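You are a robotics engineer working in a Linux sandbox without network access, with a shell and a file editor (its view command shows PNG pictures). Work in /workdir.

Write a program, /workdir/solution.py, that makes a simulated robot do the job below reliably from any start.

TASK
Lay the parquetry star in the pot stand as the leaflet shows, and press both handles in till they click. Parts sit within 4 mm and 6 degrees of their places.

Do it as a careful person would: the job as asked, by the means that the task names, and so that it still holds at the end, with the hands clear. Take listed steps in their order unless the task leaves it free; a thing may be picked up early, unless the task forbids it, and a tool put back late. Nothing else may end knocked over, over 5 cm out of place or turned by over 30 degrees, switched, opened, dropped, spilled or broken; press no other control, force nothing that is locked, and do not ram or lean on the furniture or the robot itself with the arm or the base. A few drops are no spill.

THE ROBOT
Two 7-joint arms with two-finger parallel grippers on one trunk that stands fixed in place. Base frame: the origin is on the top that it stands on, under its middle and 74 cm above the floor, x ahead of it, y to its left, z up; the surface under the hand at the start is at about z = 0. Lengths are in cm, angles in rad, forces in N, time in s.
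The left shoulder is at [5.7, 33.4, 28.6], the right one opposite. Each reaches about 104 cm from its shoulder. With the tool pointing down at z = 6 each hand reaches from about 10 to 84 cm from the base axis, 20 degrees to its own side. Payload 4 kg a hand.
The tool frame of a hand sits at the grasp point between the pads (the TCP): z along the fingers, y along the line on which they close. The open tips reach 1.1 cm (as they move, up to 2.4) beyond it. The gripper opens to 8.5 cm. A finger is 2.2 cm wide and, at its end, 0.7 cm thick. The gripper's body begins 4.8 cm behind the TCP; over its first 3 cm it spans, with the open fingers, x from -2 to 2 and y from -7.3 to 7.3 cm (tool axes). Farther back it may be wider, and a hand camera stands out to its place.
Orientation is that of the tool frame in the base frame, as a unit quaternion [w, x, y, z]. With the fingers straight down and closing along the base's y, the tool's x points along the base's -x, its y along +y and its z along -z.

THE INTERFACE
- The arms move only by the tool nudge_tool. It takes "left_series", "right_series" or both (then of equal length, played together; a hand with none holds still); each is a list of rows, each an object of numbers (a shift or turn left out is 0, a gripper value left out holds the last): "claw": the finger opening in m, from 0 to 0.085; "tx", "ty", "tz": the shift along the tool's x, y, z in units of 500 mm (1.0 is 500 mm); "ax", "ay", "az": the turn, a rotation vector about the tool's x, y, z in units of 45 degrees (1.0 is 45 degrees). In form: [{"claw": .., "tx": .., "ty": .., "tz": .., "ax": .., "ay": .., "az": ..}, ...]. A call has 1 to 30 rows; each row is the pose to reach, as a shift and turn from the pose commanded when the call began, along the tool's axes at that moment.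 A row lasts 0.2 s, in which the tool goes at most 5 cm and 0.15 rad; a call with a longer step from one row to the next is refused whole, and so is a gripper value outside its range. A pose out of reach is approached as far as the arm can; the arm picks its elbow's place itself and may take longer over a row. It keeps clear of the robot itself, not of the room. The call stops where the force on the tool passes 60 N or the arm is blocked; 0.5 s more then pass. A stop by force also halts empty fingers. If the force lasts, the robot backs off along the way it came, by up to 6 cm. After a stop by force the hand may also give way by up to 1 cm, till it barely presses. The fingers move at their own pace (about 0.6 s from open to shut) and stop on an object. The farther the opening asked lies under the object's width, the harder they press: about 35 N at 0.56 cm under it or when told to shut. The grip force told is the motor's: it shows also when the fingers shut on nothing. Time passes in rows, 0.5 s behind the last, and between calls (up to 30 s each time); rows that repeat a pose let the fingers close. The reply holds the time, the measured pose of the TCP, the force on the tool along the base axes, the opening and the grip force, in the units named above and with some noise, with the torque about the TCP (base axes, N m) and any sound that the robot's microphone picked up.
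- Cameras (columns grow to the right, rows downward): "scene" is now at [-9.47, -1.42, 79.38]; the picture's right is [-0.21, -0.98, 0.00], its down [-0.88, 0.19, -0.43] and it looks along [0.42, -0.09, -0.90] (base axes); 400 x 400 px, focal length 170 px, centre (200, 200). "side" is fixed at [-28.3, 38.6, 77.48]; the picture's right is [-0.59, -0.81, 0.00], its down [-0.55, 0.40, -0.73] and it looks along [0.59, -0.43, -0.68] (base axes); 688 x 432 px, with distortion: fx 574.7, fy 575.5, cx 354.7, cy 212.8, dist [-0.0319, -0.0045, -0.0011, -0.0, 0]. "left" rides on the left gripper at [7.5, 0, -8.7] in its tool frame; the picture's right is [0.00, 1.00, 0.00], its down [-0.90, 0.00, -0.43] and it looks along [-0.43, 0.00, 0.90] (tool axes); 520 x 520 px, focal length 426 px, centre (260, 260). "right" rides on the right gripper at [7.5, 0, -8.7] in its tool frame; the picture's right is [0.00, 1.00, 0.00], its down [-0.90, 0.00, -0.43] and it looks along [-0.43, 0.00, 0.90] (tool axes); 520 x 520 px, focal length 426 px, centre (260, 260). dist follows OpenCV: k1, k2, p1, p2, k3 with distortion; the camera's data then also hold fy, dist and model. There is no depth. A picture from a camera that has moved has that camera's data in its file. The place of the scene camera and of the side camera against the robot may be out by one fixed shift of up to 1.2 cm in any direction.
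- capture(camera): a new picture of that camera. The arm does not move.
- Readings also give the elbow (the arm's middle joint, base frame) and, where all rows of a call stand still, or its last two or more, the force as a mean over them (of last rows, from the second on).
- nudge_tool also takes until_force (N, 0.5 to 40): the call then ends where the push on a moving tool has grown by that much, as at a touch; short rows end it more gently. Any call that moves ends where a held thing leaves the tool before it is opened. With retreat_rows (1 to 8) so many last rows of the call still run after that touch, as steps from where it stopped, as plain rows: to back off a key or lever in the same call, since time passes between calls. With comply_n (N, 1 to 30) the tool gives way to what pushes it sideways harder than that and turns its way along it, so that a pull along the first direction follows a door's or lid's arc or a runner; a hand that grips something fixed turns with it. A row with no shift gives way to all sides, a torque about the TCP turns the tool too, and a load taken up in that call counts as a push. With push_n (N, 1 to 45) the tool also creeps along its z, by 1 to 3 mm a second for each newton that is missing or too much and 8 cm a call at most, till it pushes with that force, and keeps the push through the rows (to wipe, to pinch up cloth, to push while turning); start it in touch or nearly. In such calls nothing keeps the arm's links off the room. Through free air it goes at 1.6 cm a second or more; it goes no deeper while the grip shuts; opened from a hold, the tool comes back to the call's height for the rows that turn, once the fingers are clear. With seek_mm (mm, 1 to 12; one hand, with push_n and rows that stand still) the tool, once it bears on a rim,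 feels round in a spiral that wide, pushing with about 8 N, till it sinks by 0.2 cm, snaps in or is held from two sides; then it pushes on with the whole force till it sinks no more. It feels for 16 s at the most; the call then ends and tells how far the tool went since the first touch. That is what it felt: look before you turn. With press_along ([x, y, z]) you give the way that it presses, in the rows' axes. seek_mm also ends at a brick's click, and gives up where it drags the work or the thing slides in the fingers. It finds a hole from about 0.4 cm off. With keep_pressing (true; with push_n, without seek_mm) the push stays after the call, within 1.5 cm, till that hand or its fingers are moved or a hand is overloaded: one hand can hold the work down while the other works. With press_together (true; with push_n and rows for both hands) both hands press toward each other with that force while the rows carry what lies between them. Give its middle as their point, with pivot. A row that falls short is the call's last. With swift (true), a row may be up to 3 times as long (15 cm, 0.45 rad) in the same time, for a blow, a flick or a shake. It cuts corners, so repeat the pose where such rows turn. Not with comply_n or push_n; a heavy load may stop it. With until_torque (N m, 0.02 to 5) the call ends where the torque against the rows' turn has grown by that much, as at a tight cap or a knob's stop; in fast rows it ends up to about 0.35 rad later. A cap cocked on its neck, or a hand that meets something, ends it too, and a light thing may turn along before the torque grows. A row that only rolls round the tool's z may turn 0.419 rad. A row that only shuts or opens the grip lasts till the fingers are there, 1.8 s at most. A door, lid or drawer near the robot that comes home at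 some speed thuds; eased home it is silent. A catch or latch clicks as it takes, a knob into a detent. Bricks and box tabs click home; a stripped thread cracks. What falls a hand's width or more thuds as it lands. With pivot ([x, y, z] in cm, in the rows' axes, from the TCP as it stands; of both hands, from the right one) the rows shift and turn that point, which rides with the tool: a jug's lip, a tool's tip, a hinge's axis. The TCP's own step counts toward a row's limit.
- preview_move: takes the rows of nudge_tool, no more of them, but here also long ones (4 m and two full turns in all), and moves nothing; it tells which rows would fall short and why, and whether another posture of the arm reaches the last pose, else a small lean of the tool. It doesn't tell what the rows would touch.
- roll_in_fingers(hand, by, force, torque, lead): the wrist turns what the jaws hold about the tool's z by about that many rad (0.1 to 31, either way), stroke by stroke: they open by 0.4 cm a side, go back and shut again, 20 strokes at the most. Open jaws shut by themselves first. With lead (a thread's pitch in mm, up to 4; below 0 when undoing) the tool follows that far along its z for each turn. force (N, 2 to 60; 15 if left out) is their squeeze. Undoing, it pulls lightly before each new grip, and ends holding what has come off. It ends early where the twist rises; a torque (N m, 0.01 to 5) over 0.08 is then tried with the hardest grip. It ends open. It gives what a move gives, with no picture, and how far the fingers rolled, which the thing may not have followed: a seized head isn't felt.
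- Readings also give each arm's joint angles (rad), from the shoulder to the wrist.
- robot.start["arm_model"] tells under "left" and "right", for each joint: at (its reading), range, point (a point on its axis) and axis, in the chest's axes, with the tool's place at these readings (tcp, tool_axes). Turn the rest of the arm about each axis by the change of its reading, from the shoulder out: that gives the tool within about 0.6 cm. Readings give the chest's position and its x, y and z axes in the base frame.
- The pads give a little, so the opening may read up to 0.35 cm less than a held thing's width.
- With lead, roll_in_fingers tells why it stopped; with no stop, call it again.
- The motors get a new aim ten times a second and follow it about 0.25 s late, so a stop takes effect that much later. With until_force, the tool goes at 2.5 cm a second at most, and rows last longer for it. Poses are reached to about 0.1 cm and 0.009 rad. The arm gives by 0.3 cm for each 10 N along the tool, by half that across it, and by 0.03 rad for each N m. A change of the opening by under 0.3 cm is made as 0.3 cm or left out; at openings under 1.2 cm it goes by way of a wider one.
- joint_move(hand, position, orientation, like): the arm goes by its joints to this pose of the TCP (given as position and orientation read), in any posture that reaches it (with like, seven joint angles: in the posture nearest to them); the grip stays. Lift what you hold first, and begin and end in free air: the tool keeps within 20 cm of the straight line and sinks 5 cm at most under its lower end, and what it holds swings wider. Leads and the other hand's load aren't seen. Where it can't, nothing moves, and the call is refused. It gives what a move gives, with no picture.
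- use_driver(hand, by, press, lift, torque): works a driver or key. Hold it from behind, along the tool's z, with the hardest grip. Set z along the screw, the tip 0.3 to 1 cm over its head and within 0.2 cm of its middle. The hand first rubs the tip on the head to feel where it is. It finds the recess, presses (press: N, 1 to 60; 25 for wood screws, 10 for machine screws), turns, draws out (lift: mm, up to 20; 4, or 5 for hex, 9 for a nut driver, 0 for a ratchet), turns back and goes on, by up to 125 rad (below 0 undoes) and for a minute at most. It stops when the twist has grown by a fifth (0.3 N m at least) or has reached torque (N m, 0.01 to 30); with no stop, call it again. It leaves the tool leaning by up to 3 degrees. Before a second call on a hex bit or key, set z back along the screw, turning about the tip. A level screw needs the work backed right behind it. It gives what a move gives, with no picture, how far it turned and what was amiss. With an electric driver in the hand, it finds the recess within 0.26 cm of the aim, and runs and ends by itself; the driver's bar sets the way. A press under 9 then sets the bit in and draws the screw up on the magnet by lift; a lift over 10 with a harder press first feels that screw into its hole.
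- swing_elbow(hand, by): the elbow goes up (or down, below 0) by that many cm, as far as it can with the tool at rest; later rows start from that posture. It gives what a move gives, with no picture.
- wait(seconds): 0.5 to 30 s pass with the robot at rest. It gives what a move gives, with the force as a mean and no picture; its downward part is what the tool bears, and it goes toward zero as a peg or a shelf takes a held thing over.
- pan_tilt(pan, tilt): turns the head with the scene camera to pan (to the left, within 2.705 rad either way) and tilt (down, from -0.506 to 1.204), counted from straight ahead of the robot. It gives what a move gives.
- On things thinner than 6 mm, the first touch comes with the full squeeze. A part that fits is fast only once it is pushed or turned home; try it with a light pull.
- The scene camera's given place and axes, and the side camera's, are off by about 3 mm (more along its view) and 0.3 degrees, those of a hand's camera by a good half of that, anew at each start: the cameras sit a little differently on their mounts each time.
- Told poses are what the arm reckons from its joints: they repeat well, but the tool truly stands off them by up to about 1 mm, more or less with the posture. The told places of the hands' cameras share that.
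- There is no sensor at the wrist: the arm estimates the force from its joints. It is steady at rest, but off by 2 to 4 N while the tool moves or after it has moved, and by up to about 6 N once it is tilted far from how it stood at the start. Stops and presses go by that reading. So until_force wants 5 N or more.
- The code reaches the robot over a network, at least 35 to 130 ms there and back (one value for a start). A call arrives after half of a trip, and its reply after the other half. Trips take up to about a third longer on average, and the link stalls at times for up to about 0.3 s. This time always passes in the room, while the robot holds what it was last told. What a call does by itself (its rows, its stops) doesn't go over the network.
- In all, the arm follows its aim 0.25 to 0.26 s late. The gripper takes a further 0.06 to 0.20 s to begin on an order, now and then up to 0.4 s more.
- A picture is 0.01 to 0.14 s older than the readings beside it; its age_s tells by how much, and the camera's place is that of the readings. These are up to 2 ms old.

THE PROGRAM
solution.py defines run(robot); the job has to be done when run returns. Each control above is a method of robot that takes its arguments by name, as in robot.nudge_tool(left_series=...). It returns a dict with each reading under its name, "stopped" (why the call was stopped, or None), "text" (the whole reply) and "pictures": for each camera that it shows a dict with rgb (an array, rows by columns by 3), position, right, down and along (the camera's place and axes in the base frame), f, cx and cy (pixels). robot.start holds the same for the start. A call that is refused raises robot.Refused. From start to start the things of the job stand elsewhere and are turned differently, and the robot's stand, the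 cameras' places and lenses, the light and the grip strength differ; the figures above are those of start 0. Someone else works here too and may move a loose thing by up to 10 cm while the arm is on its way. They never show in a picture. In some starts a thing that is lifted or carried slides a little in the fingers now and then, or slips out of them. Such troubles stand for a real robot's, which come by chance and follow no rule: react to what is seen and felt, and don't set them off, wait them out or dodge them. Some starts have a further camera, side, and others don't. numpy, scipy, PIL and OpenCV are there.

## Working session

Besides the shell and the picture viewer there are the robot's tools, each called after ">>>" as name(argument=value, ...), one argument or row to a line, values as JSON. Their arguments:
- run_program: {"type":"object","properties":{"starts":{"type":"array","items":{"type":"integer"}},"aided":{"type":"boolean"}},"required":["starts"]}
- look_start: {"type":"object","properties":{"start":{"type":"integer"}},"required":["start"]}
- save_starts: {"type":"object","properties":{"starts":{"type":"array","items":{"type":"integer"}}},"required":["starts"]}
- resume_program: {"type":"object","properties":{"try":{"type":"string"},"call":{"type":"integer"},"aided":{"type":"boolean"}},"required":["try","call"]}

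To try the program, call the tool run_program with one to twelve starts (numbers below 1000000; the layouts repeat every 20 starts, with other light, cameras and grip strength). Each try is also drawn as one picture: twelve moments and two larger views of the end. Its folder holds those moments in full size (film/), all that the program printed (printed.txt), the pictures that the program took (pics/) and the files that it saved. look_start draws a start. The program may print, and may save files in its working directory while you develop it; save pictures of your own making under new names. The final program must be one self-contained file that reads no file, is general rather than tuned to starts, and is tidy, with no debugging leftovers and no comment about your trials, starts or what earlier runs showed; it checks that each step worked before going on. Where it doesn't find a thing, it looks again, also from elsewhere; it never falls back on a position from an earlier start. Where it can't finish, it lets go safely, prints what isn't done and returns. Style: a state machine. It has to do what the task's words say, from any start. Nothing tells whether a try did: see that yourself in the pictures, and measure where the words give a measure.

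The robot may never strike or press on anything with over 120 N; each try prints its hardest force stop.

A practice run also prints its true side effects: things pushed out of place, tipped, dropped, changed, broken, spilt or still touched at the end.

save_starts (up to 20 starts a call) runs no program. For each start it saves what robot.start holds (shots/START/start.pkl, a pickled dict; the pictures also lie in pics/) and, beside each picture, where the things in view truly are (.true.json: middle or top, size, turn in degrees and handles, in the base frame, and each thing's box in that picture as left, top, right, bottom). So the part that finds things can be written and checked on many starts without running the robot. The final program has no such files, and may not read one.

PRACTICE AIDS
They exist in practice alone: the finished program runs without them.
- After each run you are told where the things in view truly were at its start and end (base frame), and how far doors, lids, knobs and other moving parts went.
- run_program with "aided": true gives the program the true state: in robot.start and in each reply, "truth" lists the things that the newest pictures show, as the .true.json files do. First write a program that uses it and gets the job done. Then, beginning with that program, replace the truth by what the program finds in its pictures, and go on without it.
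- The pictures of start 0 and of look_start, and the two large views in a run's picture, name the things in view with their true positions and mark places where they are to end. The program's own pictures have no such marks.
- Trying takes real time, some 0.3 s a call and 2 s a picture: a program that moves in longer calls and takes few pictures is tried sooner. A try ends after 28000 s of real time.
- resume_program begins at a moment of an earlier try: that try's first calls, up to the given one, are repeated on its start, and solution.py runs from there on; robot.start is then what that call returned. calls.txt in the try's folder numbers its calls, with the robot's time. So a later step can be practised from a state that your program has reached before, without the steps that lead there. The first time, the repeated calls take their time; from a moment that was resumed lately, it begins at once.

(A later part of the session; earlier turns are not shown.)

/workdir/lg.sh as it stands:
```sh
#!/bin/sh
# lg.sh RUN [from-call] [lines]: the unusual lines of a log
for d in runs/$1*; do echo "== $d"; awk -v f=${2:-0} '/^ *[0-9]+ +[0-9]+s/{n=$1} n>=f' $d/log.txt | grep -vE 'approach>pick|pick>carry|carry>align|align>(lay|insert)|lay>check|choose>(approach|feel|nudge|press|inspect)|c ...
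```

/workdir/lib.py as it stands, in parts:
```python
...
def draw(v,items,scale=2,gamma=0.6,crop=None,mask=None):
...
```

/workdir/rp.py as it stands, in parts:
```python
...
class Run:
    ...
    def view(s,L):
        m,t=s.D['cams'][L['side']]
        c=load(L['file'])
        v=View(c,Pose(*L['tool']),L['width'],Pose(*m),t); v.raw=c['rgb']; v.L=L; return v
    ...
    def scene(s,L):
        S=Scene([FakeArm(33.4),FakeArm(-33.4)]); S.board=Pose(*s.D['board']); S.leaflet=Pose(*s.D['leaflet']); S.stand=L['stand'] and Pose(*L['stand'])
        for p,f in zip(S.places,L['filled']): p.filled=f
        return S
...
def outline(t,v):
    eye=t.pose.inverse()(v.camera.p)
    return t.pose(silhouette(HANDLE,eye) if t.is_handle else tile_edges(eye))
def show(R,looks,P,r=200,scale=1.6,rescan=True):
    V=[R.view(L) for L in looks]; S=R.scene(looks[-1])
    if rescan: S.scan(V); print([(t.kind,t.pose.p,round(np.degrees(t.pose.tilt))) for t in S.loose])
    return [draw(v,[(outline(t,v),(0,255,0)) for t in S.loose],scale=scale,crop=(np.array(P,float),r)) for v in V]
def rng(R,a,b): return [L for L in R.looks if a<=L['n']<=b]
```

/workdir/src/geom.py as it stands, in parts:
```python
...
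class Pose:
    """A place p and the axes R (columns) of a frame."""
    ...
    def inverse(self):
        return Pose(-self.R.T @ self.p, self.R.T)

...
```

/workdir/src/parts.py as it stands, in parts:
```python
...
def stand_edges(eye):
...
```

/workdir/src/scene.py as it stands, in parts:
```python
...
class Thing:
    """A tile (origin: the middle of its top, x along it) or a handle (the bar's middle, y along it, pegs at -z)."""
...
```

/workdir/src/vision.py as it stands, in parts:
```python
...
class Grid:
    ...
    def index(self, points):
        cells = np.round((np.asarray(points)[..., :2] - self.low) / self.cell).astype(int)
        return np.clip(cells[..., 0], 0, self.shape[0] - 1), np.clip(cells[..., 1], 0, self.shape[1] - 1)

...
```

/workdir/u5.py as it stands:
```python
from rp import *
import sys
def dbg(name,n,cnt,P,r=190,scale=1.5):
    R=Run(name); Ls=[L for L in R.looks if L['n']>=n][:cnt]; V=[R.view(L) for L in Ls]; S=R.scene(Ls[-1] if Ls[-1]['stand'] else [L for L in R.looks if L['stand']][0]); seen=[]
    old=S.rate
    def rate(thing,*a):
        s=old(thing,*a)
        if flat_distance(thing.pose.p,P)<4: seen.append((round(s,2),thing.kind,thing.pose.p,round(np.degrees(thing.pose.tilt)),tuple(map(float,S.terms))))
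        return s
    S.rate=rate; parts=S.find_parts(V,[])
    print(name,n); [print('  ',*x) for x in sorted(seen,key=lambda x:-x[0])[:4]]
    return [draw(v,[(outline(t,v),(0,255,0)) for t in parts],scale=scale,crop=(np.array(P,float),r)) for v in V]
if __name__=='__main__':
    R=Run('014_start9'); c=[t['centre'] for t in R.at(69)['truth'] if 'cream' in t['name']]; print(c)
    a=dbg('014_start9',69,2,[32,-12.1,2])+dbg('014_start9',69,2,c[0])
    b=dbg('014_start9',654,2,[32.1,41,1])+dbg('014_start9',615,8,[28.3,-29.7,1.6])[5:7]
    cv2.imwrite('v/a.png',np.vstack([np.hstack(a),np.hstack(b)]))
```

>>> run_program(
  starts=[306,302,309,313,319,311,301,312],
  aided=true,
)

```text
start 306: the program ran to its end; ended at 1005 s after 672 calls; force stops 0; side effects: none; picture: runs/022_start306/film.png
truly, at the start (base frame, cm): cream diamond middle [31.4, 27.6, 0.7], turned -83.0 degrees; black diamond middle [18.2, 1.5, 1.6], turned -14.0 degrees; cream diamond middle [18.2, -38.7, 1.6], turned -14.0 degrees; black diamond middle [27.0, -32.1, 1.6], turned 24.0 degrees; cream diamond middle [38.3, 2.0, 1.6], turned 127.0 degrees; black diamond middle [35.8, -38.7, 1.6], turned -8.0 degrees; red diamond middle [27.0, 2.1, 1.6], turned 24.0 degrees; red diamond middle [18.2, 8.7, 1.6], turned -14.0 degrees; red diamond middle [38.3, 18.2, 1.6], turned 174.0 degrees; red diamond middle [18.2, -31.5, 1.6], turned -14.0 degrees; red diamond middle [35.8, -31.5, 1.6], turned -8.0 degrees; red diamond middle [27.0, -39.3, 1.6], turned 24.0 degrees; bar handle middle [45.0, 11.3, 0.6], turned -106.0 degrees; bar handle middle [29.7, -52.7, 0.9], turned -56.0 degrees; parquetry leaflet middle [54.5, -15.0, 13.3], turned -90.0 degrees; pot stand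 middle [27.0, -15.0, 1.8], turned -90.0 degrees
truly, at the end (base frame, cm): cream diamond middle [23.8, -13.2, 2.6], turned 149.0 degrees; black diamond middle [26.9, -11.3, 2.6], turned -90.0 degrees; cream diamond middle [26.9, -18.7, 2.6], turned -90.0 degrees; black diamond middle [23.9, -16.8, 2.6], turned 30.0 degrees; cream diamond middle [30.1, -13.1, 2.6], turned 30.0 degrees; black diamond middle [30.0, -16.7, 2.6], turned -30.0 degrees; red diamond middle [23.8, -20.5, 2.6], turned -30.0 degrees; red diamond middle [30.1, -9.5, 2.6], turned -30.0 degrees; red diamond middle [20.7, -15.0, 2.6], turned 89.0 degrees; red diamond middle [23.9, -9.5, 2.6], turned -150.0 degrees; red diamond middle [33.2, -15.1, 2.6], turned 90.0 degrees; red diamond middle [30.1, -20.4, 2.6], turned 31.0 degrees; bar handle middle [27.0, -24.8, 3.8], turned 90.0 degrees; bar handle middle [27.0, -5.2, 3.8], turned 90.0 degrees
The star is laid and both handles have clicked.
1005s sim 973s real {'retract': 1, 'survey': 1, 'approach': 17, 'pick': 16, 'lay': 12, 'feel': 13, 'put_aside': 2, 'inspect': 3, 'slide': 1, 'insert': 2, 'press': 2, 'refuse': 1}

start 302: the program ran to its end; ended at 1025 s after 777 calls; force stops 0; side effects: none; picture: runs/022_start302/film.png
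truly, at the start (base frame, cm): cream diamond middle [27.0, 19.3, 1.6], turned 24.0 degrees; black diamond middle [16.0, 12.1, 1.6], turned 109.0 degrees; cream diamond middle [18.2, -28.7, 1.6], turned -14.0 degrees; black diamond middle [27.0, -22.1, 1.6], turned 24.0 degrees; cream diamond middle [39.2, 17.0, 1.6], turned 10.0 degrees; black diamond middle [35.8, -28.7, 1.6], turned -8.0 degrees; red diamond middle [46.1, 25.0, 0.7], turned -165.0 degrees; red diamond middle [16.1, 21.4, 1.6], turned -93.0 degrees; red diamond middle [31.7, 32.7, 1.1], turned 112.0 degrees; red diamond middle [18.2, -21.5, 1.6], turned -14.0 degrees; red diamond middle [35.8, -21.5, 1.6], turned -8.0 degrees; red diamond middle [27.0, -29.3, 1.6], turned 24.0 degrees; bar handle middle [34.5, 25.5, 1.5], turned 82.0 degrees; bar handle middle [26.8, -41.2, 1.3], turned -65.0 degrees; parquetry leaflet middle [55.2, -9.1, 13.3], turned -87.0 degrees; pot stand middle [27.0, -5.0, 1.8], turned -90.0 degrees
truly, at the end (base frame, cm): cream diamond middle [30.1, -3.2, 2.6], turned 30.0 degrees; black diamond middle [23.7, -6.8, 2.6], turned 30.0 degrees; cream diamond middle [27.2, -8.6, 2.6], turned -90.0 degrees; black diamond middle [30.3, -6.8, 2.6], turned -30.0 degrees; cream diamond middle [23.9, -3.1, 2.6], turned -30.0 degrees; black diamond middle [27.0, -1.3, 2.6], turned -90.0 degrees; red diamond middle [33.3, -4.9, 2.6], turned 90.0 degrees; red diamond middle [23.8, 0.5, 2.6], turned -150.0 degrees; red diamond middle [23.9, -10.5, 2.6], turned -30.0 degrees; red diamond middle [30.2, -10.5, 2.6], turned 30.0 degrees; red diamond middle [30.2, 0.4, 2.6], turned -30.0 degrees; red diamond middle [20.7, -4.9, 2.6], turned 90.0 degrees; bar handle middle [27.0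, 4.8, 3.8], turned -90.0 degrees; bar handle middle [27.0, -14.8, 3.8], turned 90.0 degrees
The star is laid and both handles have clicked.
1025s sim 960s real {'retract': 1, 'survey': 1, 'approach': 19, 'pick': 16, 'lay': 12, 'feel': 14, 'slide': 4, 'refuse': 2, 'inspect': 3, 'put_aside': 2, 'insert': 2, 'press': 2}

start 309: the program ran to its end; ended at 909 s after 628 calls; force stops 0; side effects: none; picture: runs/022_start309/film.png
truly, at the start (base frame, cm): cream diamond middle [40.8, 31.7, 1.6], turned 121.0 degrees; black diamond middle [24.7, 22.4, 1.6], turned 165.0 degrees; cream diamond middle [23.2, -18.7, 1.6], turned -14.0 degrees; black diamond middle [32.0, -12.1, 1.6], turned 24.0 degrees; cream diamond middle [44.3, 20.1, 1.6], turned -7.0 degrees; black diamond middle [40.8, -18.7, 1.6], turned -8.0 degrees; red diamond middle [35.5, 21.8, 1.6], turned -135.0 degrees; red diamond middle [18.9, 28.9, 1.6], turned 179.0 degrees; red diamond middle [41.9, 41.5, 1.3], turned 86.0 degrees; red diamond middle [23.2, -11.5, 1.6], turned -14.0 degrees; red diamond middle [40.8, -11.5, 1.6], turned -8.0 degrees; red diamond middle [32.0, -19.3, 1.6], turned 24.0 degrees; bar handle middle [32.1, 41.0, 1.1], turned 63.0 degrees; bar handle middle [28.3, -29.7, 1.6], turned -90.0 degrees; pot stand middle [32.0, 5.0, 1.8], turned -90.0 degrees; parquetry project board middle [32.0, 5.0, 1.2], turned -90.0 degrees
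truly, at the end (base frame, cm): cream diamond middle [28.8, 6.9, 2.6], turned 150.0 degrees; black diamond middle [31.9, 8.7, 2.6], turned -90.0 degrees; cream diamond middle [31.9, 1.5, 2.6], turned -90.0 degrees; black diamond middle [35.0, 3.2, 2.6], turned -30.0 degrees; cream diamond middle [35.0, 6.9, 2.6], turned 30.0 degrees; black diamond middle [28.8, 3.3, 2.6], turned 30.0 degrees; red diamond middle [35.2, 10.5, 2.6], turned 150.0 degrees; red diamond middle [38.2, 5.1, 2.6], turned -89.0 degrees; red diamond middle [35.0, -0.4, 2.6], turned 30.0 degrees; red diamond middle [28.9, -0.4, 2.6], turned -30.0 degrees; red diamond middle [28.8, 10.5, 2.6], turned 30.0 degrees; red diamond middle [25.7, 5.0, 2.6], turned 90.0 degrees; bar handle middle [32.0, 14.8, 3.8], turned -90.0 degrees; bar handle middle [32.0, -4.8, 3.8], turned 90.0 degrees
The star is laid and both handles have clicked.
909s sim 907s real {'retract': 1, 'survey': 1, 'approach': 17, 'pick': 16, 'lay': 12, 'feel': 12, 'search': 1, 'inspect': 2, 'put_aside': 2, 'insert': 2, 'press': 2}

start 313: the program ran to its end; ended at 861 s after 616 calls; force stops 0; side effects: none; picture: runs/022_start313/film.png
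truly, at the start (base frame, cm): cream diamond middle [41.8, 19.0, 1.6], turned -17.0 degrees; black diamond middle [23.2, 6.5, 1.6], turned -14.0 degrees; cream diamond middle [23.2, -33.7, 1.6], turned -14.0 degrees; black diamond middle [32.0, -27.1, 1.6], turned 24.0 degrees; cream diamond middle [40.8, 6.5, 1.6], turned -8.0 degrees; black diamond middle [40.8, -33.7, 1.6], turned -8.0 degrees; red diamond middle [32.0, 7.1, 1.6], turned 24.0 degrees; red diamond middle [19.3, 16.2, 1.6], turned 93.0 degrees; red diamond middle [35.2, 28.1, 1.1], turned -92.0 degrees; red diamond middle [23.2, -26.5, 1.6], turned -14.0 degrees; red diamond middle [40.8, -26.5, 1.6], turned -8.0 degrees; red diamond middle [32.0, -34.3, 1.6], turned 24.0 degrees; bar handle middle [33.1, 16.7, 1.5], turned -164.0 degrees; bar handle middle [22.8, -46.3, 1.2], turned -102.0 degrees; parquetry leaflet middle [58.8, -18.0, 13.3], turned -94.0 degrees; pot stand middle [32.0, -10.0, 1.8], turned -90.0 degrees
truly, at the end (base frame, cm): cream diamond middle [28.9, -8.1, 2.6], turned -30.0 degrees; black diamond middle [35.1, -11.7, 2.6], turned -30.0 degrees; cream diamond middle [32.1, -13.7, 2.6], turned -90.0 degrees; black diamond middle [32.0, -6.4, 2.6], turned 90.0 degrees; cream diamond middle [35.2, -8.1, 2.6], turned 30.0 degrees; black diamond middle [29.1, -11.7, 2.6], turned 29.0 degrees; red diamond middle [35.1, -4.6, 2.6], turned -30.0 degrees; red diamond middle [28.8, -4.5, 2.6], turned 30.0 degrees; red diamond middle [35.2, -15.4, 2.6], turned -150.0 degrees; red diamond middle [25.9, -10.1, 2.6], turned -91.0 degrees; red diamond middle [38.3, -10.0, 2.6], turned 91.0 degrees; red diamond middle [28.9, -15.3, 2.6], turned -31.0 degrees; bar handle middle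 [32.0, -19.8, 3.8], turned 90.0 degrees; bar handle middle [32.0, -0.2, 3.8], turned 90.0 degrees
The star is laid and both handles have clicked.
860s sim 844s real {'retract': 1, 'survey': 1, 'approach': 16, 'pick': 16, 'lay': 12, 'feel': 12, 'slide': 1, 'inspect': 2, 'put_aside': 2, 'insert': 2, 'press': 2}

start 319: the program ran to its end; ended at 1027 s after 743 calls; force stops 0; side effects: none; picture: runs/022_start319/film.png
truly, at the start (base frame, cm): cream diamond middle [32.0, 24.3, 1.6], turned 24.0 degrees; black diamond middle [23.2, 16.5, 1.6], turned -14.0 degrees; cream diamond middle [23.2, -23.7, 1.6], turned -14.0 degrees; black diamond middle [32.0, -17.1, 1.6], turned 24.0 degrees; cream diamond middle [40.8, 16.5, 1.6], turned -8.0 degrees; black diamond middle [45.3, -26.4, 1.6], turned 70.0 degrees; red diamond middle [32.0, 17.1, 1.6], turned 24.0 degrees; red diamond middle [23.8, 26.9, 1.6], turned 69.0 degrees; red diamond middle [49.6, 22.7, 0.7], turned 168.0 degrees; red diamond middle [23.2, -16.5, 1.6], turned -14.0 degrees; red diamond middle [40.8, -16.5, 1.6], turned -8.0 degrees; red diamond middle [36.2, -24.6, 1.6], turned -11.0 degrees; bar handle middle [39.2, 37.7, 1.1], turned 145.0 degrees; bar handle middle [47.0, -40.7, 0.6], turned -176.0 degrees; pot stand middle [32.0, 0.0, 1.8], turned -90.0 degrees; parquetry project board middle [32.0, 0.0, 1.2], turned -90.0 degrees
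truly, at the end (base frame, cm): cream diamond middle [28.9, 1.9, 2.6], turned -30.0 degrees; black diamond middle [28.8, -1.7, 2.6], turned -150.0 degrees; cream diamond middle [31.9, -3.4, 2.6], turned -90.0 degrees; black diamond middle [35.2, -1.7, 2.6], turned -30.0 degrees; cream diamond middle [35.1, 1.9, 2.6], turned 30.0 degrees; black diamond middle [32.0, 3.6, 2.6], turned 90.0 degrees; red diamond middle [35.2, 5.4, 2.6], turned -30.0 degrees; red diamond middle [25.6, 0.1, 2.6], turned 90.0 degrees; red diamond middle [35.2, -5.4, 2.6], turned -149.0 degrees; red diamond middle [28.9, -5.4, 2.6], turned -31.0 degrees; red diamond middle [28.9, 5.5, 2.6], turned 30.0 degrees; red diamond middle [38.3, 0.0, 2.6], turned 90.0 degrees; bar handle middle [32.0, -9.8, 3.8], turned 90.0 degrees; bar handle middle [32.0, 9.8, 3.8], turned -90.0 degrees
The star is laid and both handles have clicked.
1027s sim 984s real {'retract': 1, 'survey': 1, 'approach': 20, 'pick': 18, 'lay': 12, 'feel': 12, 'refuse': 3, 'lost': 1, 'search': 1, 'inspect': 3, 'insert': 4, 'withdraw': 2, 'put_aside': 2, 'press': 2}

start 311: the program ran to its end; ended at 902 s after 644 calls; force stops 0; side effects: none; picture: runs/022_start311/film.png
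truly, at the start (base frame, cm): cream diamond middle [32.0, 19.3, 1.6], turned 24.0 degrees; black diamond middle [23.2, 11.5, 1.6], turned -14.0 degrees; cream diamond middle [23.2, -28.7, 1.6], turned -14.0 degrees; black diamond middle [32.0, -22.1, 1.6], turned 24.0 degrees; cream diamond middle [41.6, 12.5, 1.6], turned 99.0 degrees; black diamond middle [40.8, -28.7, 1.6], turned -8.0 degrees; red diamond middle [32.0, 12.1, 1.6], turned 24.0 degrees; red diamond middle [18.9, 20.0, 1.6], turned 40.0 degrees; red diamond middle [44.3, 23.7, 1.6], turned -51.0 degrees; red diamond middle [23.2, -21.5, 1.6], turned -14.0 degrees; red diamond middle [40.8, -21.5, 1.6], turned -8.0 degrees; red diamond middle [32.0, -29.3, 1.6], turned 24.0 degrees; bar handle middle [35.0, 30.5, 1.3], turned 79.0 degrees; bar handle middle [39.3, -35.9, 1.5], turned -171.0 degrees; parquetry leaflet middle [59.7, -4.8, 13.3], turned -96.0 degrees; pot stand middle [32.0, -5.0, 1.8], turned -90.0 degrees
truly, at the end (base frame, cm): cream diamond middle [35.1, -3.2, 2.6], turned 30.0 degrees; black diamond middle [28.9, -6.8, 2.6], turned 30.0 degrees; cream diamond middle [28.9, -3.2, 2.6], turned -30.0 degrees; black diamond middle [35.2, -6.8, 2.6], turned -30.0 degrees; cream diamond middle [32.0, -8.6, 2.6], turned 90.0 degrees; black diamond middle [32.0, -1.4, 2.6], turned 90.0 degrees; red diamond middle [35.2, 0.4, 2.6], turned -29.0 degrees; red diamond middle [25.7, -5.1, 2.6], turned 90.0 degrees; red diamond middle [38.3, -5.1, 2.6], turned -90.0 degrees; red diamond middle [28.9, -10.5, 2.6], turned -29.0 degrees; red diamond middle [28.9, 0.5, 2.6], turned 31.0 degrees; red diamond middle [35.2, -10.4, 2.6], turned 30.0 degrees; bar handle middle [32.0, 4.8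, 3.8], turned -90.0 degrees; bar handle middle [32.0, -14.8, 3.8], turned 90.0 degrees
The star is laid and both handles have clicked.
902s sim 869s real {'retract': 1, 'survey': 1, 'approach': 18, 'pick': 17, 'lay': 12, 'feel': 12, 'search': 1, 'inspect': 2, 'refuse': 1, 'put_aside': 2, 'insert': 2, 'press': 2}

start 301: the program ran to its end; ended at 751 s after 423 calls; force stops 0; side effects: none; picture: runs/022_start301/film.png
truly, at the start (base frame, cm): cream diamond middle [43.6, 35.2, 0.7], turned -73.0 degrees; black diamond middle [23.2, 11.5, 1.6], turned -14.0 degrees; cream diamond middle [23.2, -28.7, 1.6], turned -14.0 degrees; black diamond middle [32.0, -22.1, 1.6], turned 24.0 degrees; cream diamond middle [46.4, 8.6, 1.3], turned -88.0 degrees; black diamond middle [42.4, -31.5, 1.6], turned 94.0 degrees; red diamond middle [32.0, 12.1, 1.6], turned 24.0 degrees; red diamond middle [23.2, 18.7, 1.6], turned -14.0 degrees; red diamond middle [40.8, 18.7, 1.6], turned -8.0 degrees; red diamond middle [18.6, -7.6, 1.6], turned -94.0 degrees; red diamond middle [41.7, -21.6, 1.6], turned 126.0 degrees; red diamond middle [32.0, -29.3, 1.6], turned 24.0 degrees; bar handle middle [43.9, 24.7, 1.5], turned -70.0 degrees; bar handle middle [29.0, -42.1, 1.2], turned -138.0 degrees; pot stand middle [32.0, -5.0, 1.8], turned -90.0 degrees; parquetry project board middle [32.0, -5.0, 1.2], turned -90.0 degrees
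truly, at the end (base frame, cm): cream diamond middle [32.0, -8.5, 2.6], turned -89.0 degrees; black diamond middle [23.2, 11.5, 1.6], turned -14.0 degrees; cream diamond middle [35.1, -3.2, 2.6], turned 30.0 degrees; black diamond middle [32.0, -22.1, 1.6], turned 24.0 degrees; cream diamond middle [48.3, 2.3, 0.7], turned -106.0 degrees; black diamond middle [42.4, -31.5, 1.6], turned 94.0 degrees; red diamond middle [32.0, 12.1, 1.6], turned 24.0 degrees; red diamond middle [23.2, 18.7, 1.6], turned -14.0 degrees; red diamond middle [40.8, 18.7, 1.6], turned -8.0 degrees; red diamond middle [18.6, -7.6, 1.6], turned -94.0 degrees; red diamond middle [41.7, -21.6, 1.6], turned 126.0 degrees; red diamond middle [32.0, -29.3, 1.6], turned 24.0 degrees; bar handle middle [43.9, 24.7, 1.5], turned -70.0 degrees; bar handle middle [29.0, -42.1, 1.2], turned -138.0 degrees
Not done: 1 cream not in place; 3 black not in place; 6 red not in place; 2 handle not in place
751s sim 745s real {'retract': 1, 'survey': 8, 'approach': 4, 'pick': 2, 'lay': 2, 'feel': 2, 'search': 6, 'shove': 12}

start 312: the program ran to its end; ended at 1020 s after 733 calls; force stops 1, the hardest at 60 N; side effects: none; picture: runs/022_start312/film.png
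truly, at the start (base frame, cm): cream diamond middle [27.0, 19.3, 1.6], turned 24.0 degrees; black diamond middle [18.2, 11.5, 1.6], turned -14.0 degrees; cream diamond middle [18.2, -28.7, 1.6], turned -14.0 degrees; black diamond middle [27.0, -22.1, 1.6], turned 24.0 degrees; cream diamond middle [39.7, 15.7, 1.6], turned -130.0 degrees; black diamond middle [35.8, -28.7, 1.6], turned -8.0 degrees; red diamond middle [27.0, 12.1, 1.6], turned 24.0 degrees; red diamond middle [18.2, 18.7, 1.6], turned -14.0 degrees; red diamond middle [41.6, 24.5, 1.3], turned 146.0 degrees; red diamond middle [18.2, -21.5, 1.6], turned -14.0 degrees; red diamond middle [35.8, -21.5, 1.6], turned -8.0 degrees; red diamond middle [27.0, -29.3, 1.6], turned 24.0 degrees; bar handle middle [33.9, 26.8, 1.5], turned 4.0 degrees; bar handle middle [36.5, -36.8, 1.5], turned -179.0 degrees; parquetry leaflet middle [55.6, -6.7, 13.3], turned -87.0 degrees; pot stand middle [27.0, -5.0, 1.8], turned -90.0 degrees
truly, at the end (base frame, cm): cream diamond middle [30.1, -3.1, 2.6], turned 30.0 degrees; black diamond middle [23.8, -7.0, 2.6], turned 30.0 degrees; cream diamond middle [27.0, -8.6, 2.6], turned -90.0 degrees; black diamond middle [30.1, -6.8, 2.6], turned -31.0 degrees; cream diamond middle [24.0, -3.2, 2.6], turned 150.0 degrees; black diamond middle [27.0, -1.3, 2.6], turned -90.0 degrees; red diamond middle [30.1, 0.5, 2.6], turned -30.0 degrees; red diamond middle [30.2, -10.5, 2.6], turned 30.0 degrees; red diamond middle [20.7, -4.9, 2.6], turned 90.0 degrees; red diamond middle [33.2, -4.9, 2.6], turned -91.0 degrees; red diamond middle [23.8, 0.4, 2.6], turned 30.0 degrees; red diamond middle [24.3, -11.3, 3.0], turned -30.0 degrees; bar handle middle [27.0,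 4.8, 3.8], turned -90.0 degrees; bar handle middle [27.0, -14.8, 3.8], turned 90.0 degrees
Not done: a red tile does not lie true
1020s sim 977s real {'retract': 1, 'survey': 1, 'approach': 18, 'pick': 18, 'lay': 12, 'feel': 13, 'search': 3, 'lost': 2, 'inspect': 3, 'nudge': 2, 'slide': 2, 'withdraw': 1, 'insert': 2, 'press': 2, 'put_aside': 2}
```

```bash
cd /workdir && ./lg.sh 022_start301 0 32; sed -n '/^ 4[0-9][0-9] /,$p' runs/022_start312/log.txt | grep -vE "pick>carry|carry>align" | sed -E 's/ cpu.*//; s/ +/ /g; s/the force on the tool changed by as much as was asked/touch/' | cut -c1-185 | sed -n '8,56p'
```

```text
== runs/022_start301
   0     4s retract>survey 
   2    49s survey>choose cream:3 black:3 red:6 handle:2
 113   194s approach>choose err [-0.03  0.04  0.2 ] yaw 0.1 tilt 20.9/20
 124   194s choose>search 
 124   214s search>choose cream [46.54  8.59  1.9 ] err [-0.03 -0.01 -0.02] yaw 0.3 tilt 15.1/20
 135   225s approach>choose err [-0.03  0.07  0.2 ] yaw 0.2 tilt 21.4/20
 141   225s choose>shove 
 141   254s shove>search cream [46.61  8.67  2.1 ] err [-1.33 -0.63  0.8 ] yaw 1.2 tilt 21.4/0
 152   267s search>choose cream [47.77  9.28  1.32] err [ 0.07 -0.02 -0.03] yaw -0.8 tilt 0.0/0
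 162   267s choose>shove 
 162   267s shove>survey cream [47.77  9.28  1.32] err [ 0.07 -0.02 -0.03] yaw -0.8 tilt 0.0/0
 162   310s survey>choose cream:1 black:3 red:6 handle:2
 191   310s choose>shove 
 191   310s shove>survey cream [47.77  9.25  1.32] err [ 0.07 -0.05 -0.03] yaw 0.4 tilt 0.0/0
 191   372s survey>choose cream:1 black:3 red:6 handle:2
 225   372s choose>shove 
 225   418s shove>search cream [47.85  9.25  1.27] err [-0.25  2.35 -0.08] yaw -4.1 tilt 0.0/0
 235   431s search>choose cream [48.2   6.87  1.33] err [ 0.1  -0.03 -0.02] yaw -0.5 tilt 0.0/0
 245   431s choose>shove 
 245   448s shove>search cream [48.2   6.87  1.33] err [-0.1   1.87 -0.02] yaw -0.5 tilt 0.0/0
 252   462s search>choose cream [48.32  5.01  1.28] err [ 0.02  0.01 -0.07] yaw -0.7 tilt 0.0/0
 262   462s choose>shove 
 262   476s shove>search cream [48.32  5.01  1.28] err [ 0.22  1.41 -0.07] yaw 10.3 tilt 0.0/0
 269   490s search>choose cream [48.16  3.7   1.33] err [ 0.06  0.1  -0.02] yaw 0.3 tilt 0.0/0
 279   490s choose>shove 
 279   505s shove>search cream [48.16  3.7   1.33] err [-0.14  1.4  -0.02] yaw 10.3 tilt 0.0/0
 286   518s search>choose cream [48.4   2.3   1.34] err [ 0.1  -0.   -0.01] yaw 0.1 tilt 0.0/0
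 296   518s choose>shove 
 296   518s shove>survey cream [48.4   2.3   1.34] err [ 0.1  -0.   -0.01] yaw 0.1 tilt 0.0/0
 296   554s survey>choose cream:1 black:3 red:6 handle:2
 323   554s choose>shove 
 323   554s shove>survey cream [48.35  2.22  1.32] err [ 0.05 -0.08 -0.03] yaw -0.2 tilt 0.0/0
 433 591s lost>search 
 434 605s search>inspect red [ 24.58 -11.57 3.92] err [-0.02 0.03 0.27] yaw -0.9 tilt 0.0/17
 444 622s inspect>choose DDDDDD.DD.tD..[]
 455 622s choose>feel 
 455 640s feel>nudge err [-0.82 1.26 -0.49] yaw -1.1 tilt 0.0/17
 [461] short left [-0.03 -0.03 0.75] 0.002 q [ 1.58 0.75 0.61 1.76 -0.57 0.81 0. ]
 [462] short left [ 0.05 0.05 -0.79] 0.006 q [ 1.58 0.74 0.61 1.76 -0.56 0.82 -0.01]
 462 651s nudge>check 
 469 657s check>choose err [-1.02 0.94 -0.48] yaw -1.1 tilt 0.0/15 off [ 0.15 -0.33 -0.04] -0.2
 475 657s choose>slide 
 475 667s slide>check 
 [479] short left [-0.02 -0.04 0.69] 0.008 q [ 1.34 0.69 0.24 1.75 -0.24 0.72 -0.27]
 [480] short left [-0.06 -0.39 0.66] 0.016 q [ 1.33 0.69 0.24 1.77 -0.24 0.7 -0.27]
 [481] short left [ 0.03 0.38 -1.35] 0.018 q [ 1.36 0.68 0.27 1.76 -0.26 0.74 -0.26]
 481 674s check>choose err [-1. 0.88 -0.47] yaw -1.0 tilt 0.0/15 off [0.21 0.26 0.17] 3.1
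 487 674s choose>slide 
 487 686s slide>check 
 [492] short left [0.03 0.05 0.52] 0.006 q [ 1.2 0.69 0.04 1.76 -0.03 0.7 -0.8 ]
 [493] short left [0.38 0.2 0.5 ] 0.013 q [ 1.19 0.69 0.02 1.76 -0.02 0.69 -0.77]
 [494] short left [-0.36 -0.22 -0.98] 0.012 q [ 1.18 0.67 0.01 1.75 -0.02 0.72 -0.76]
 494 693s check>choose err [-0.92 0.93 -0.49] yaw -0.9 tilt 0.0/16 off [0. 0.24 0.05] 2.8
 500 693s choose>feel 
 500 705s feel>nudge err [-0.92 0.93 -0.49] yaw -0.9 tilt 0.0/16
 [505] short left [ 0.07 -0.29 0.84] 0.017 q [ 0.89 0.75 -0.46 1.73 0.45 0.75 0.57]
 [506] short left [-0.06 0.24 -0.9 ] 0.014 q [ 0.9 0.74 -0.46 1.72 0.44 0.8 0.57]
 506 713s nudge>check 
 512 719s check>choose err [-0.94 0.85 -0.46] yaw -1.0 tilt 0.0/15 off [ 0.06 -0.38 -0.13] -0.8
 518 719s choose>approach red [ 18.09 -21.43 2.22] left w3.55/4.7 cost 0.5 -> 6 
 518 725s approach>pick err [-0.11 0.01 -0.01] yaw -0.2 tilt 0.0/0
 532 737s align>lay err [ 0.02 0.13 -0.14] yaw 0.2 tilt 4.0/0 hold [0. 0.08 0.2 ] [ 0.39 -3.92 0.01] stand [26.91 -4.83 2.58] -0.7
 533 741s lay>withdraw hold [0.01 0.08 0.21] [ 0.54 -3.93 -0.25] stand [26.91 -4.83 2.58] -0.9
 [537] short left [ 0.13 -0.06 0.33] 0.009 q [ 0.56 0.76 -0.53 1.77 0.46 0.71 0.8 ]
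 537 742s withdraw>align 
 538 742s align>lay err [-0.02 0.06 -0.15] yaw 0.1 tilt 0.3/4 hold [0.01 0.1 0.21] [ 0.54 -3.84 -0.23] stand [26.93 -4.76 2.59] -0.6
 539 755s lay>check hold [-0.03 0.07 0.2 ] [ 0.53 -4.08 -0.19] stand [26.97 -4.78 2.6 ] -0.9
 552 761s check>choose err [ 0.07 0.01 -0.07] yaw 1.0 tilt 0.0/0 off [-0.02 0.16 0.33] -0.7
 558 761s choose>feel 
 558 768s feel>choose err [ 0.07 0.01 -0.07] yaw 1.0 tilt 0.0/0
 563 768s choose>approach red [42.34 25.43 1.77] left w3.55/4.7 cost 3.3 -> 9 
 563 775s approach>pick err [-0.12 -0.01 -0.05] yaw 0.5 tilt 11.7/11
 577 787s align>lay err [-0.13 0.01 0.16] yaw -0.4 tilt 2.0/1 hold [-0.04 0.07 -0.19] [0.11 1.97 0.11] stand [26.84 -4.91 2.62] -0.1
 578 796s lay>check hold [-0.04 0.09 0.03] [-0.67 -3.55 0.77] stand [26.85 -4.9 2.61] -0.0
 587 802s check>choose err [-0.1 -0.12 -0.05] yaw -0.0 tilt 0.0/0 off [-0.05 0.03 0.11] -0.3
 593 802s choose>feel 
 593 811s feel>choose err [-0.1 -0.12 -0.05] yaw -0.0 tilt 0.0/0
 598 811s choose>inspect 
 598 825s inspect>choose DDDDDDDDDDtD..[]
 608 825s choose>approach handle [35.47 26.91 1.53] left w7.0/8.3 cost 1.3 -> 13 
 608 838s approach>pick err [-0.02 -0.01 0.03] yaw 0.1 tilt 90.0/91
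```

```bash
cd /workdir && grep -B3 -A3 -E "passe|60|over" runs/022_start312/log.txt | grep -B4 -A3 "stopped=" | sed -E 's/ cpu.*//; s/ +/ /g' | cut -c1-230 | head -24; echo; grep -A6 -E "insert>withdraw" runs/022_start319/log.txt | sed -E 's/ cpu.*//; s/ +/ /g; s/the force on the tool changed by as much as was asked/touch/; s/; the commanded.*//' | cut -c1-150 | head -20; cat > t17.py <<'EOF'
from u5 import *
R=Run('022_start301'); print(R.D['leaflet'][0],np.degrees(Pose(*R.D['leaflet']).yaw))
a=show(R,rng(R,113,124)[:2],[46.4,8.6,1.3],r=200,scale=1)
R=Run('022_start312'); a+=show(R,rng(R,444,455)[:2],[24.5,-11.5,3.3],r=200,scale=1.3)
cv2.imwrite('v/a.png',np.hstack(a))
EOF
python t17.py
```

```text
--
 326 446s choose>approach red [41.4 24.55 2.15] right w3.55/4.7 cost 0.3 -> 6 
 326 453s approach>pick err [-0.08 0.07 0.01] yaw 0.4 tilt 11.4/14
 332 466s pick>search 
 [343] nudge_tool stopped=stopped in row 1 (right hand): the force on the tool passed its limit at 60 N (the readings are from after the stop); the commanded pose is now the measured one heard=None F=[0.3, -1.4, -0.8] [0.7, -1.1, 
 [345] short right [-0.09 -0.13 -0.44] 0.008 q [ 0.88 1.24 -0.19 0.49 -0. 1.51 1.09]
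 345 480s search>choose red [42.34 25.43 1.77] err [-0.06 0.02 -0.07] yaw 0.9 tilt 8.5/11
 355 480s choose>approach red [18.21 18.63 2.21] right w3.55/4.7 cost 0.4 -> 11 
--
 431 590s carry>lost 
 [433] nudge_tool stopped=stopped in row 16 (left hand): the held thing left the tool; the commanded pose is now the measured one heard=None F=[-0.2, -1.2, 0.7] [0.6, -1.4, 0.5]
 433 591s lost>search 
 434 605s search>inspect red [ 24.58 -11.57 3.92] err [-0.02 0.03 0.27] yaw -0.9 tilt 0.0/17
 444 622s inspect>choose DDDDDD.DD.tD..[]

 551 788s insert>withdraw hold [ 0.01 -0.03 0.14] [ 0.14 -0.79 0.19] stand [32.26 -0.1 2.6 ] -1.1
 [554] nudge_tool stopped=stopped in row 4 (right hand): touch
 [563] nudge_tool stopped=stopped in row 5 (right hand): touch
 [572] nudge_tool stopped=stopped in row 5 (right hand): touch
 [581] nudge_tool stopped=stopped in row 4 (right hand): touch
 [583] nudge_tool stopped=stopped in row 5 (right hand): touch
 [587] nudge_tool stopped=stopped in row 4 (right hand): touch
--
 589 819s insert>withdraw hold [-0. -0.03 0.16] [ 0.15 -3.78 -0.19] stand [32.16 -0.03 2.6 ] -0.7
 [591] nudge_tool stopped=stopped in row 5 (right hand): touch
 [597] nudge_tool stopped=stopped in row 5 (right hand): touch
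 [606] nudge_tool stopped=stopped in row 4 (right hand): touch
 [615] nudge_tool stopped=stopped in row 5 (right hand): touch
 [617] nudge_tool stopped=stopped in row 4 (right hand): touch
 [620] nudge_tool stopped=stopped in row 6 (right hand): touch
[50.14 -7.37  0.  ] -0.7005998944661292
[('red', array([32.1 , 11.98,  2.17]), 0), ('red', array([40.87, 18.61,  2.24]), 0), ('cream', array([46.6 ,  8.65,  2.11]), 21)]
[('red', array([ 24.5 , -11.4 ,   3.83]), 0)]
```

View /workdir/v/a.png

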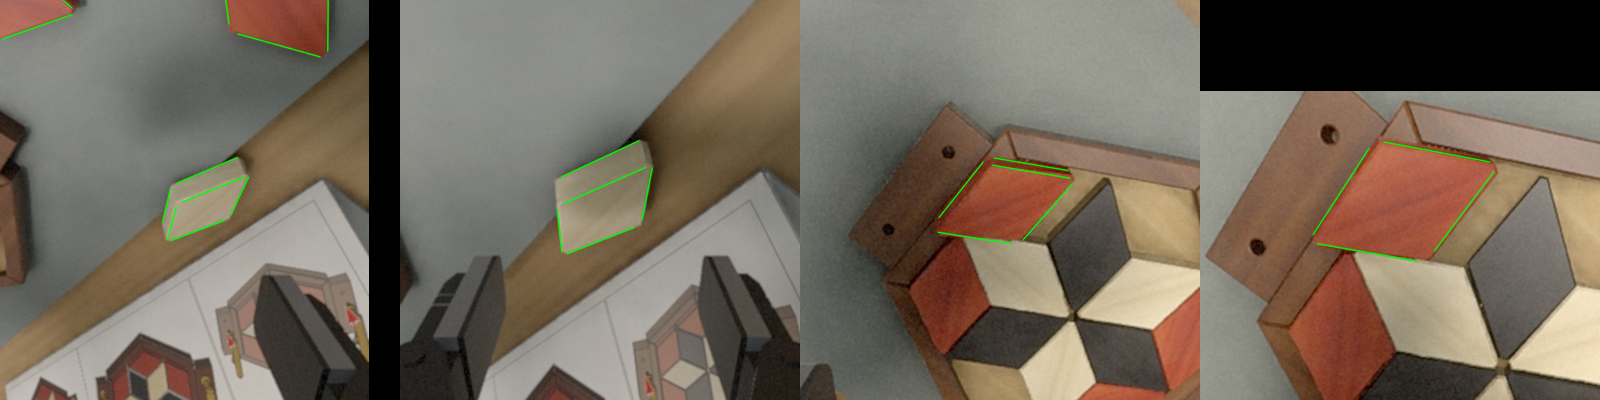

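```bash
cd /workdir && sed -n '332,346p' runs/022_start312/calls.txt | tr '\n' ';'; echo; grep -E "^ *\[343\]" runs/022_start312/log.txt | cut -c190-; grep -E "insert>|align>insert" runs/022_start319/log.txt | sed -E 's/ cpu.*//; s/ +/ /g' | cut -c1-170; cat > t17.py <<'EOF'
from u5 import *
R=Run('022_start319'); out=[]
for L in [L for L in R.looks if L['state']=='align' and L['kind']=='handle'][:4]:
    v=R.view(L); S=R.scene(L); N=R.looks[R.looks.index(L) if 0 else [i for i,x in enumerate(R.looks) if x is L][0]+1]; S.stand=Pose(*N['stand']); th=Thing('handle',v.tool@Pose(*N['hold']))
    out.append(draw(v,[(S.stand(stand_edges(S.stand.inverse()(v.camera.p))),(0,255,0)),(outline(th,v),(255,0,255))],scale=1.5)[100:680,60:760])
cv2.imwrite('v/a.png',np.hstack(out[:2]))
EOF
python t17.py
```

```text
332 453.2 s capture;333 455.4 s nudge_tool;334 455.5 s preview_move;335 457.1 s nudge_tool;336 457.9 s nudge_tool;337 458.7 s nudge_tool;338 459.5 s nudge_tool;339 460.3 s nudge_tool;340 461.1 s nudge_tool;341 461.9 s nudge_tool;342 462.7 s nudge_tool;343 463.9 s nudge_tool;344 465.3 s nudge_tool;345 466.5 s nudge_tool;346 466.6 s preview_move;
 heard=None F=[0.3, -1.4, -0.8] [0.7, -1.1, 6.8]
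 550 756s align>insert err [ 0.08 -0.03 0.04] yaw -0.1 tilt 0.7/1 hold [ 0.01 -0.03 0.14] [ 0.14 -0.79 0.19] stand [32.26 -0.1 2.6 ] -1.1
 551 788s insert>withdraw hold [ 0.01 -0.03 0.14] [ 0.14 -0.79 0.19] stand [32.26 -0.1 2.6 ] -1.1
 588 789s align>insert err [ 0.11 -0.05 0.1 ] yaw 0.5 tilt 3.2/3 hold [-0. -0.03 0.16] [ 0.15 -3.78 -0.19] stand [32.16 -0.03 2.6 ] -0.7
 589 819s insert>withdraw hold [-0. -0.03 0.16] [ 0.15 -3.78 -0.19] stand [32.16 -0.03 2.6 ] -0.7
 651 879s align>insert err [ 0.13 -0.13 -0.03] yaw 0.7 tilt 1.6/1 hold [ 0.12 -0.06 0.1 ] [ 0.36 -1.32 0.29] stand [32.07 -0.07 2.62] -0.1
 652 885s insert>choose hold [ 0.12 -0.06 0.1 ] [ 0.36 -1.32 0.29] stand [32.07 -0.07 2.62] -0.1
 709 972s align>insert err [-0.05 0.01 -0. ] yaw 0.0 tilt 1.9/2 hold [ 0.21 -0.03 0.08] [0.17 1.7 0.5 ] stand [31.88 -0.04 2.58] 0.0
 710 979s insert>choose hold [ 0.21 -0.03 0.08] [0.17 1.7 0.5 ] stand [31.88 -0.04 2.58] 0.0
```

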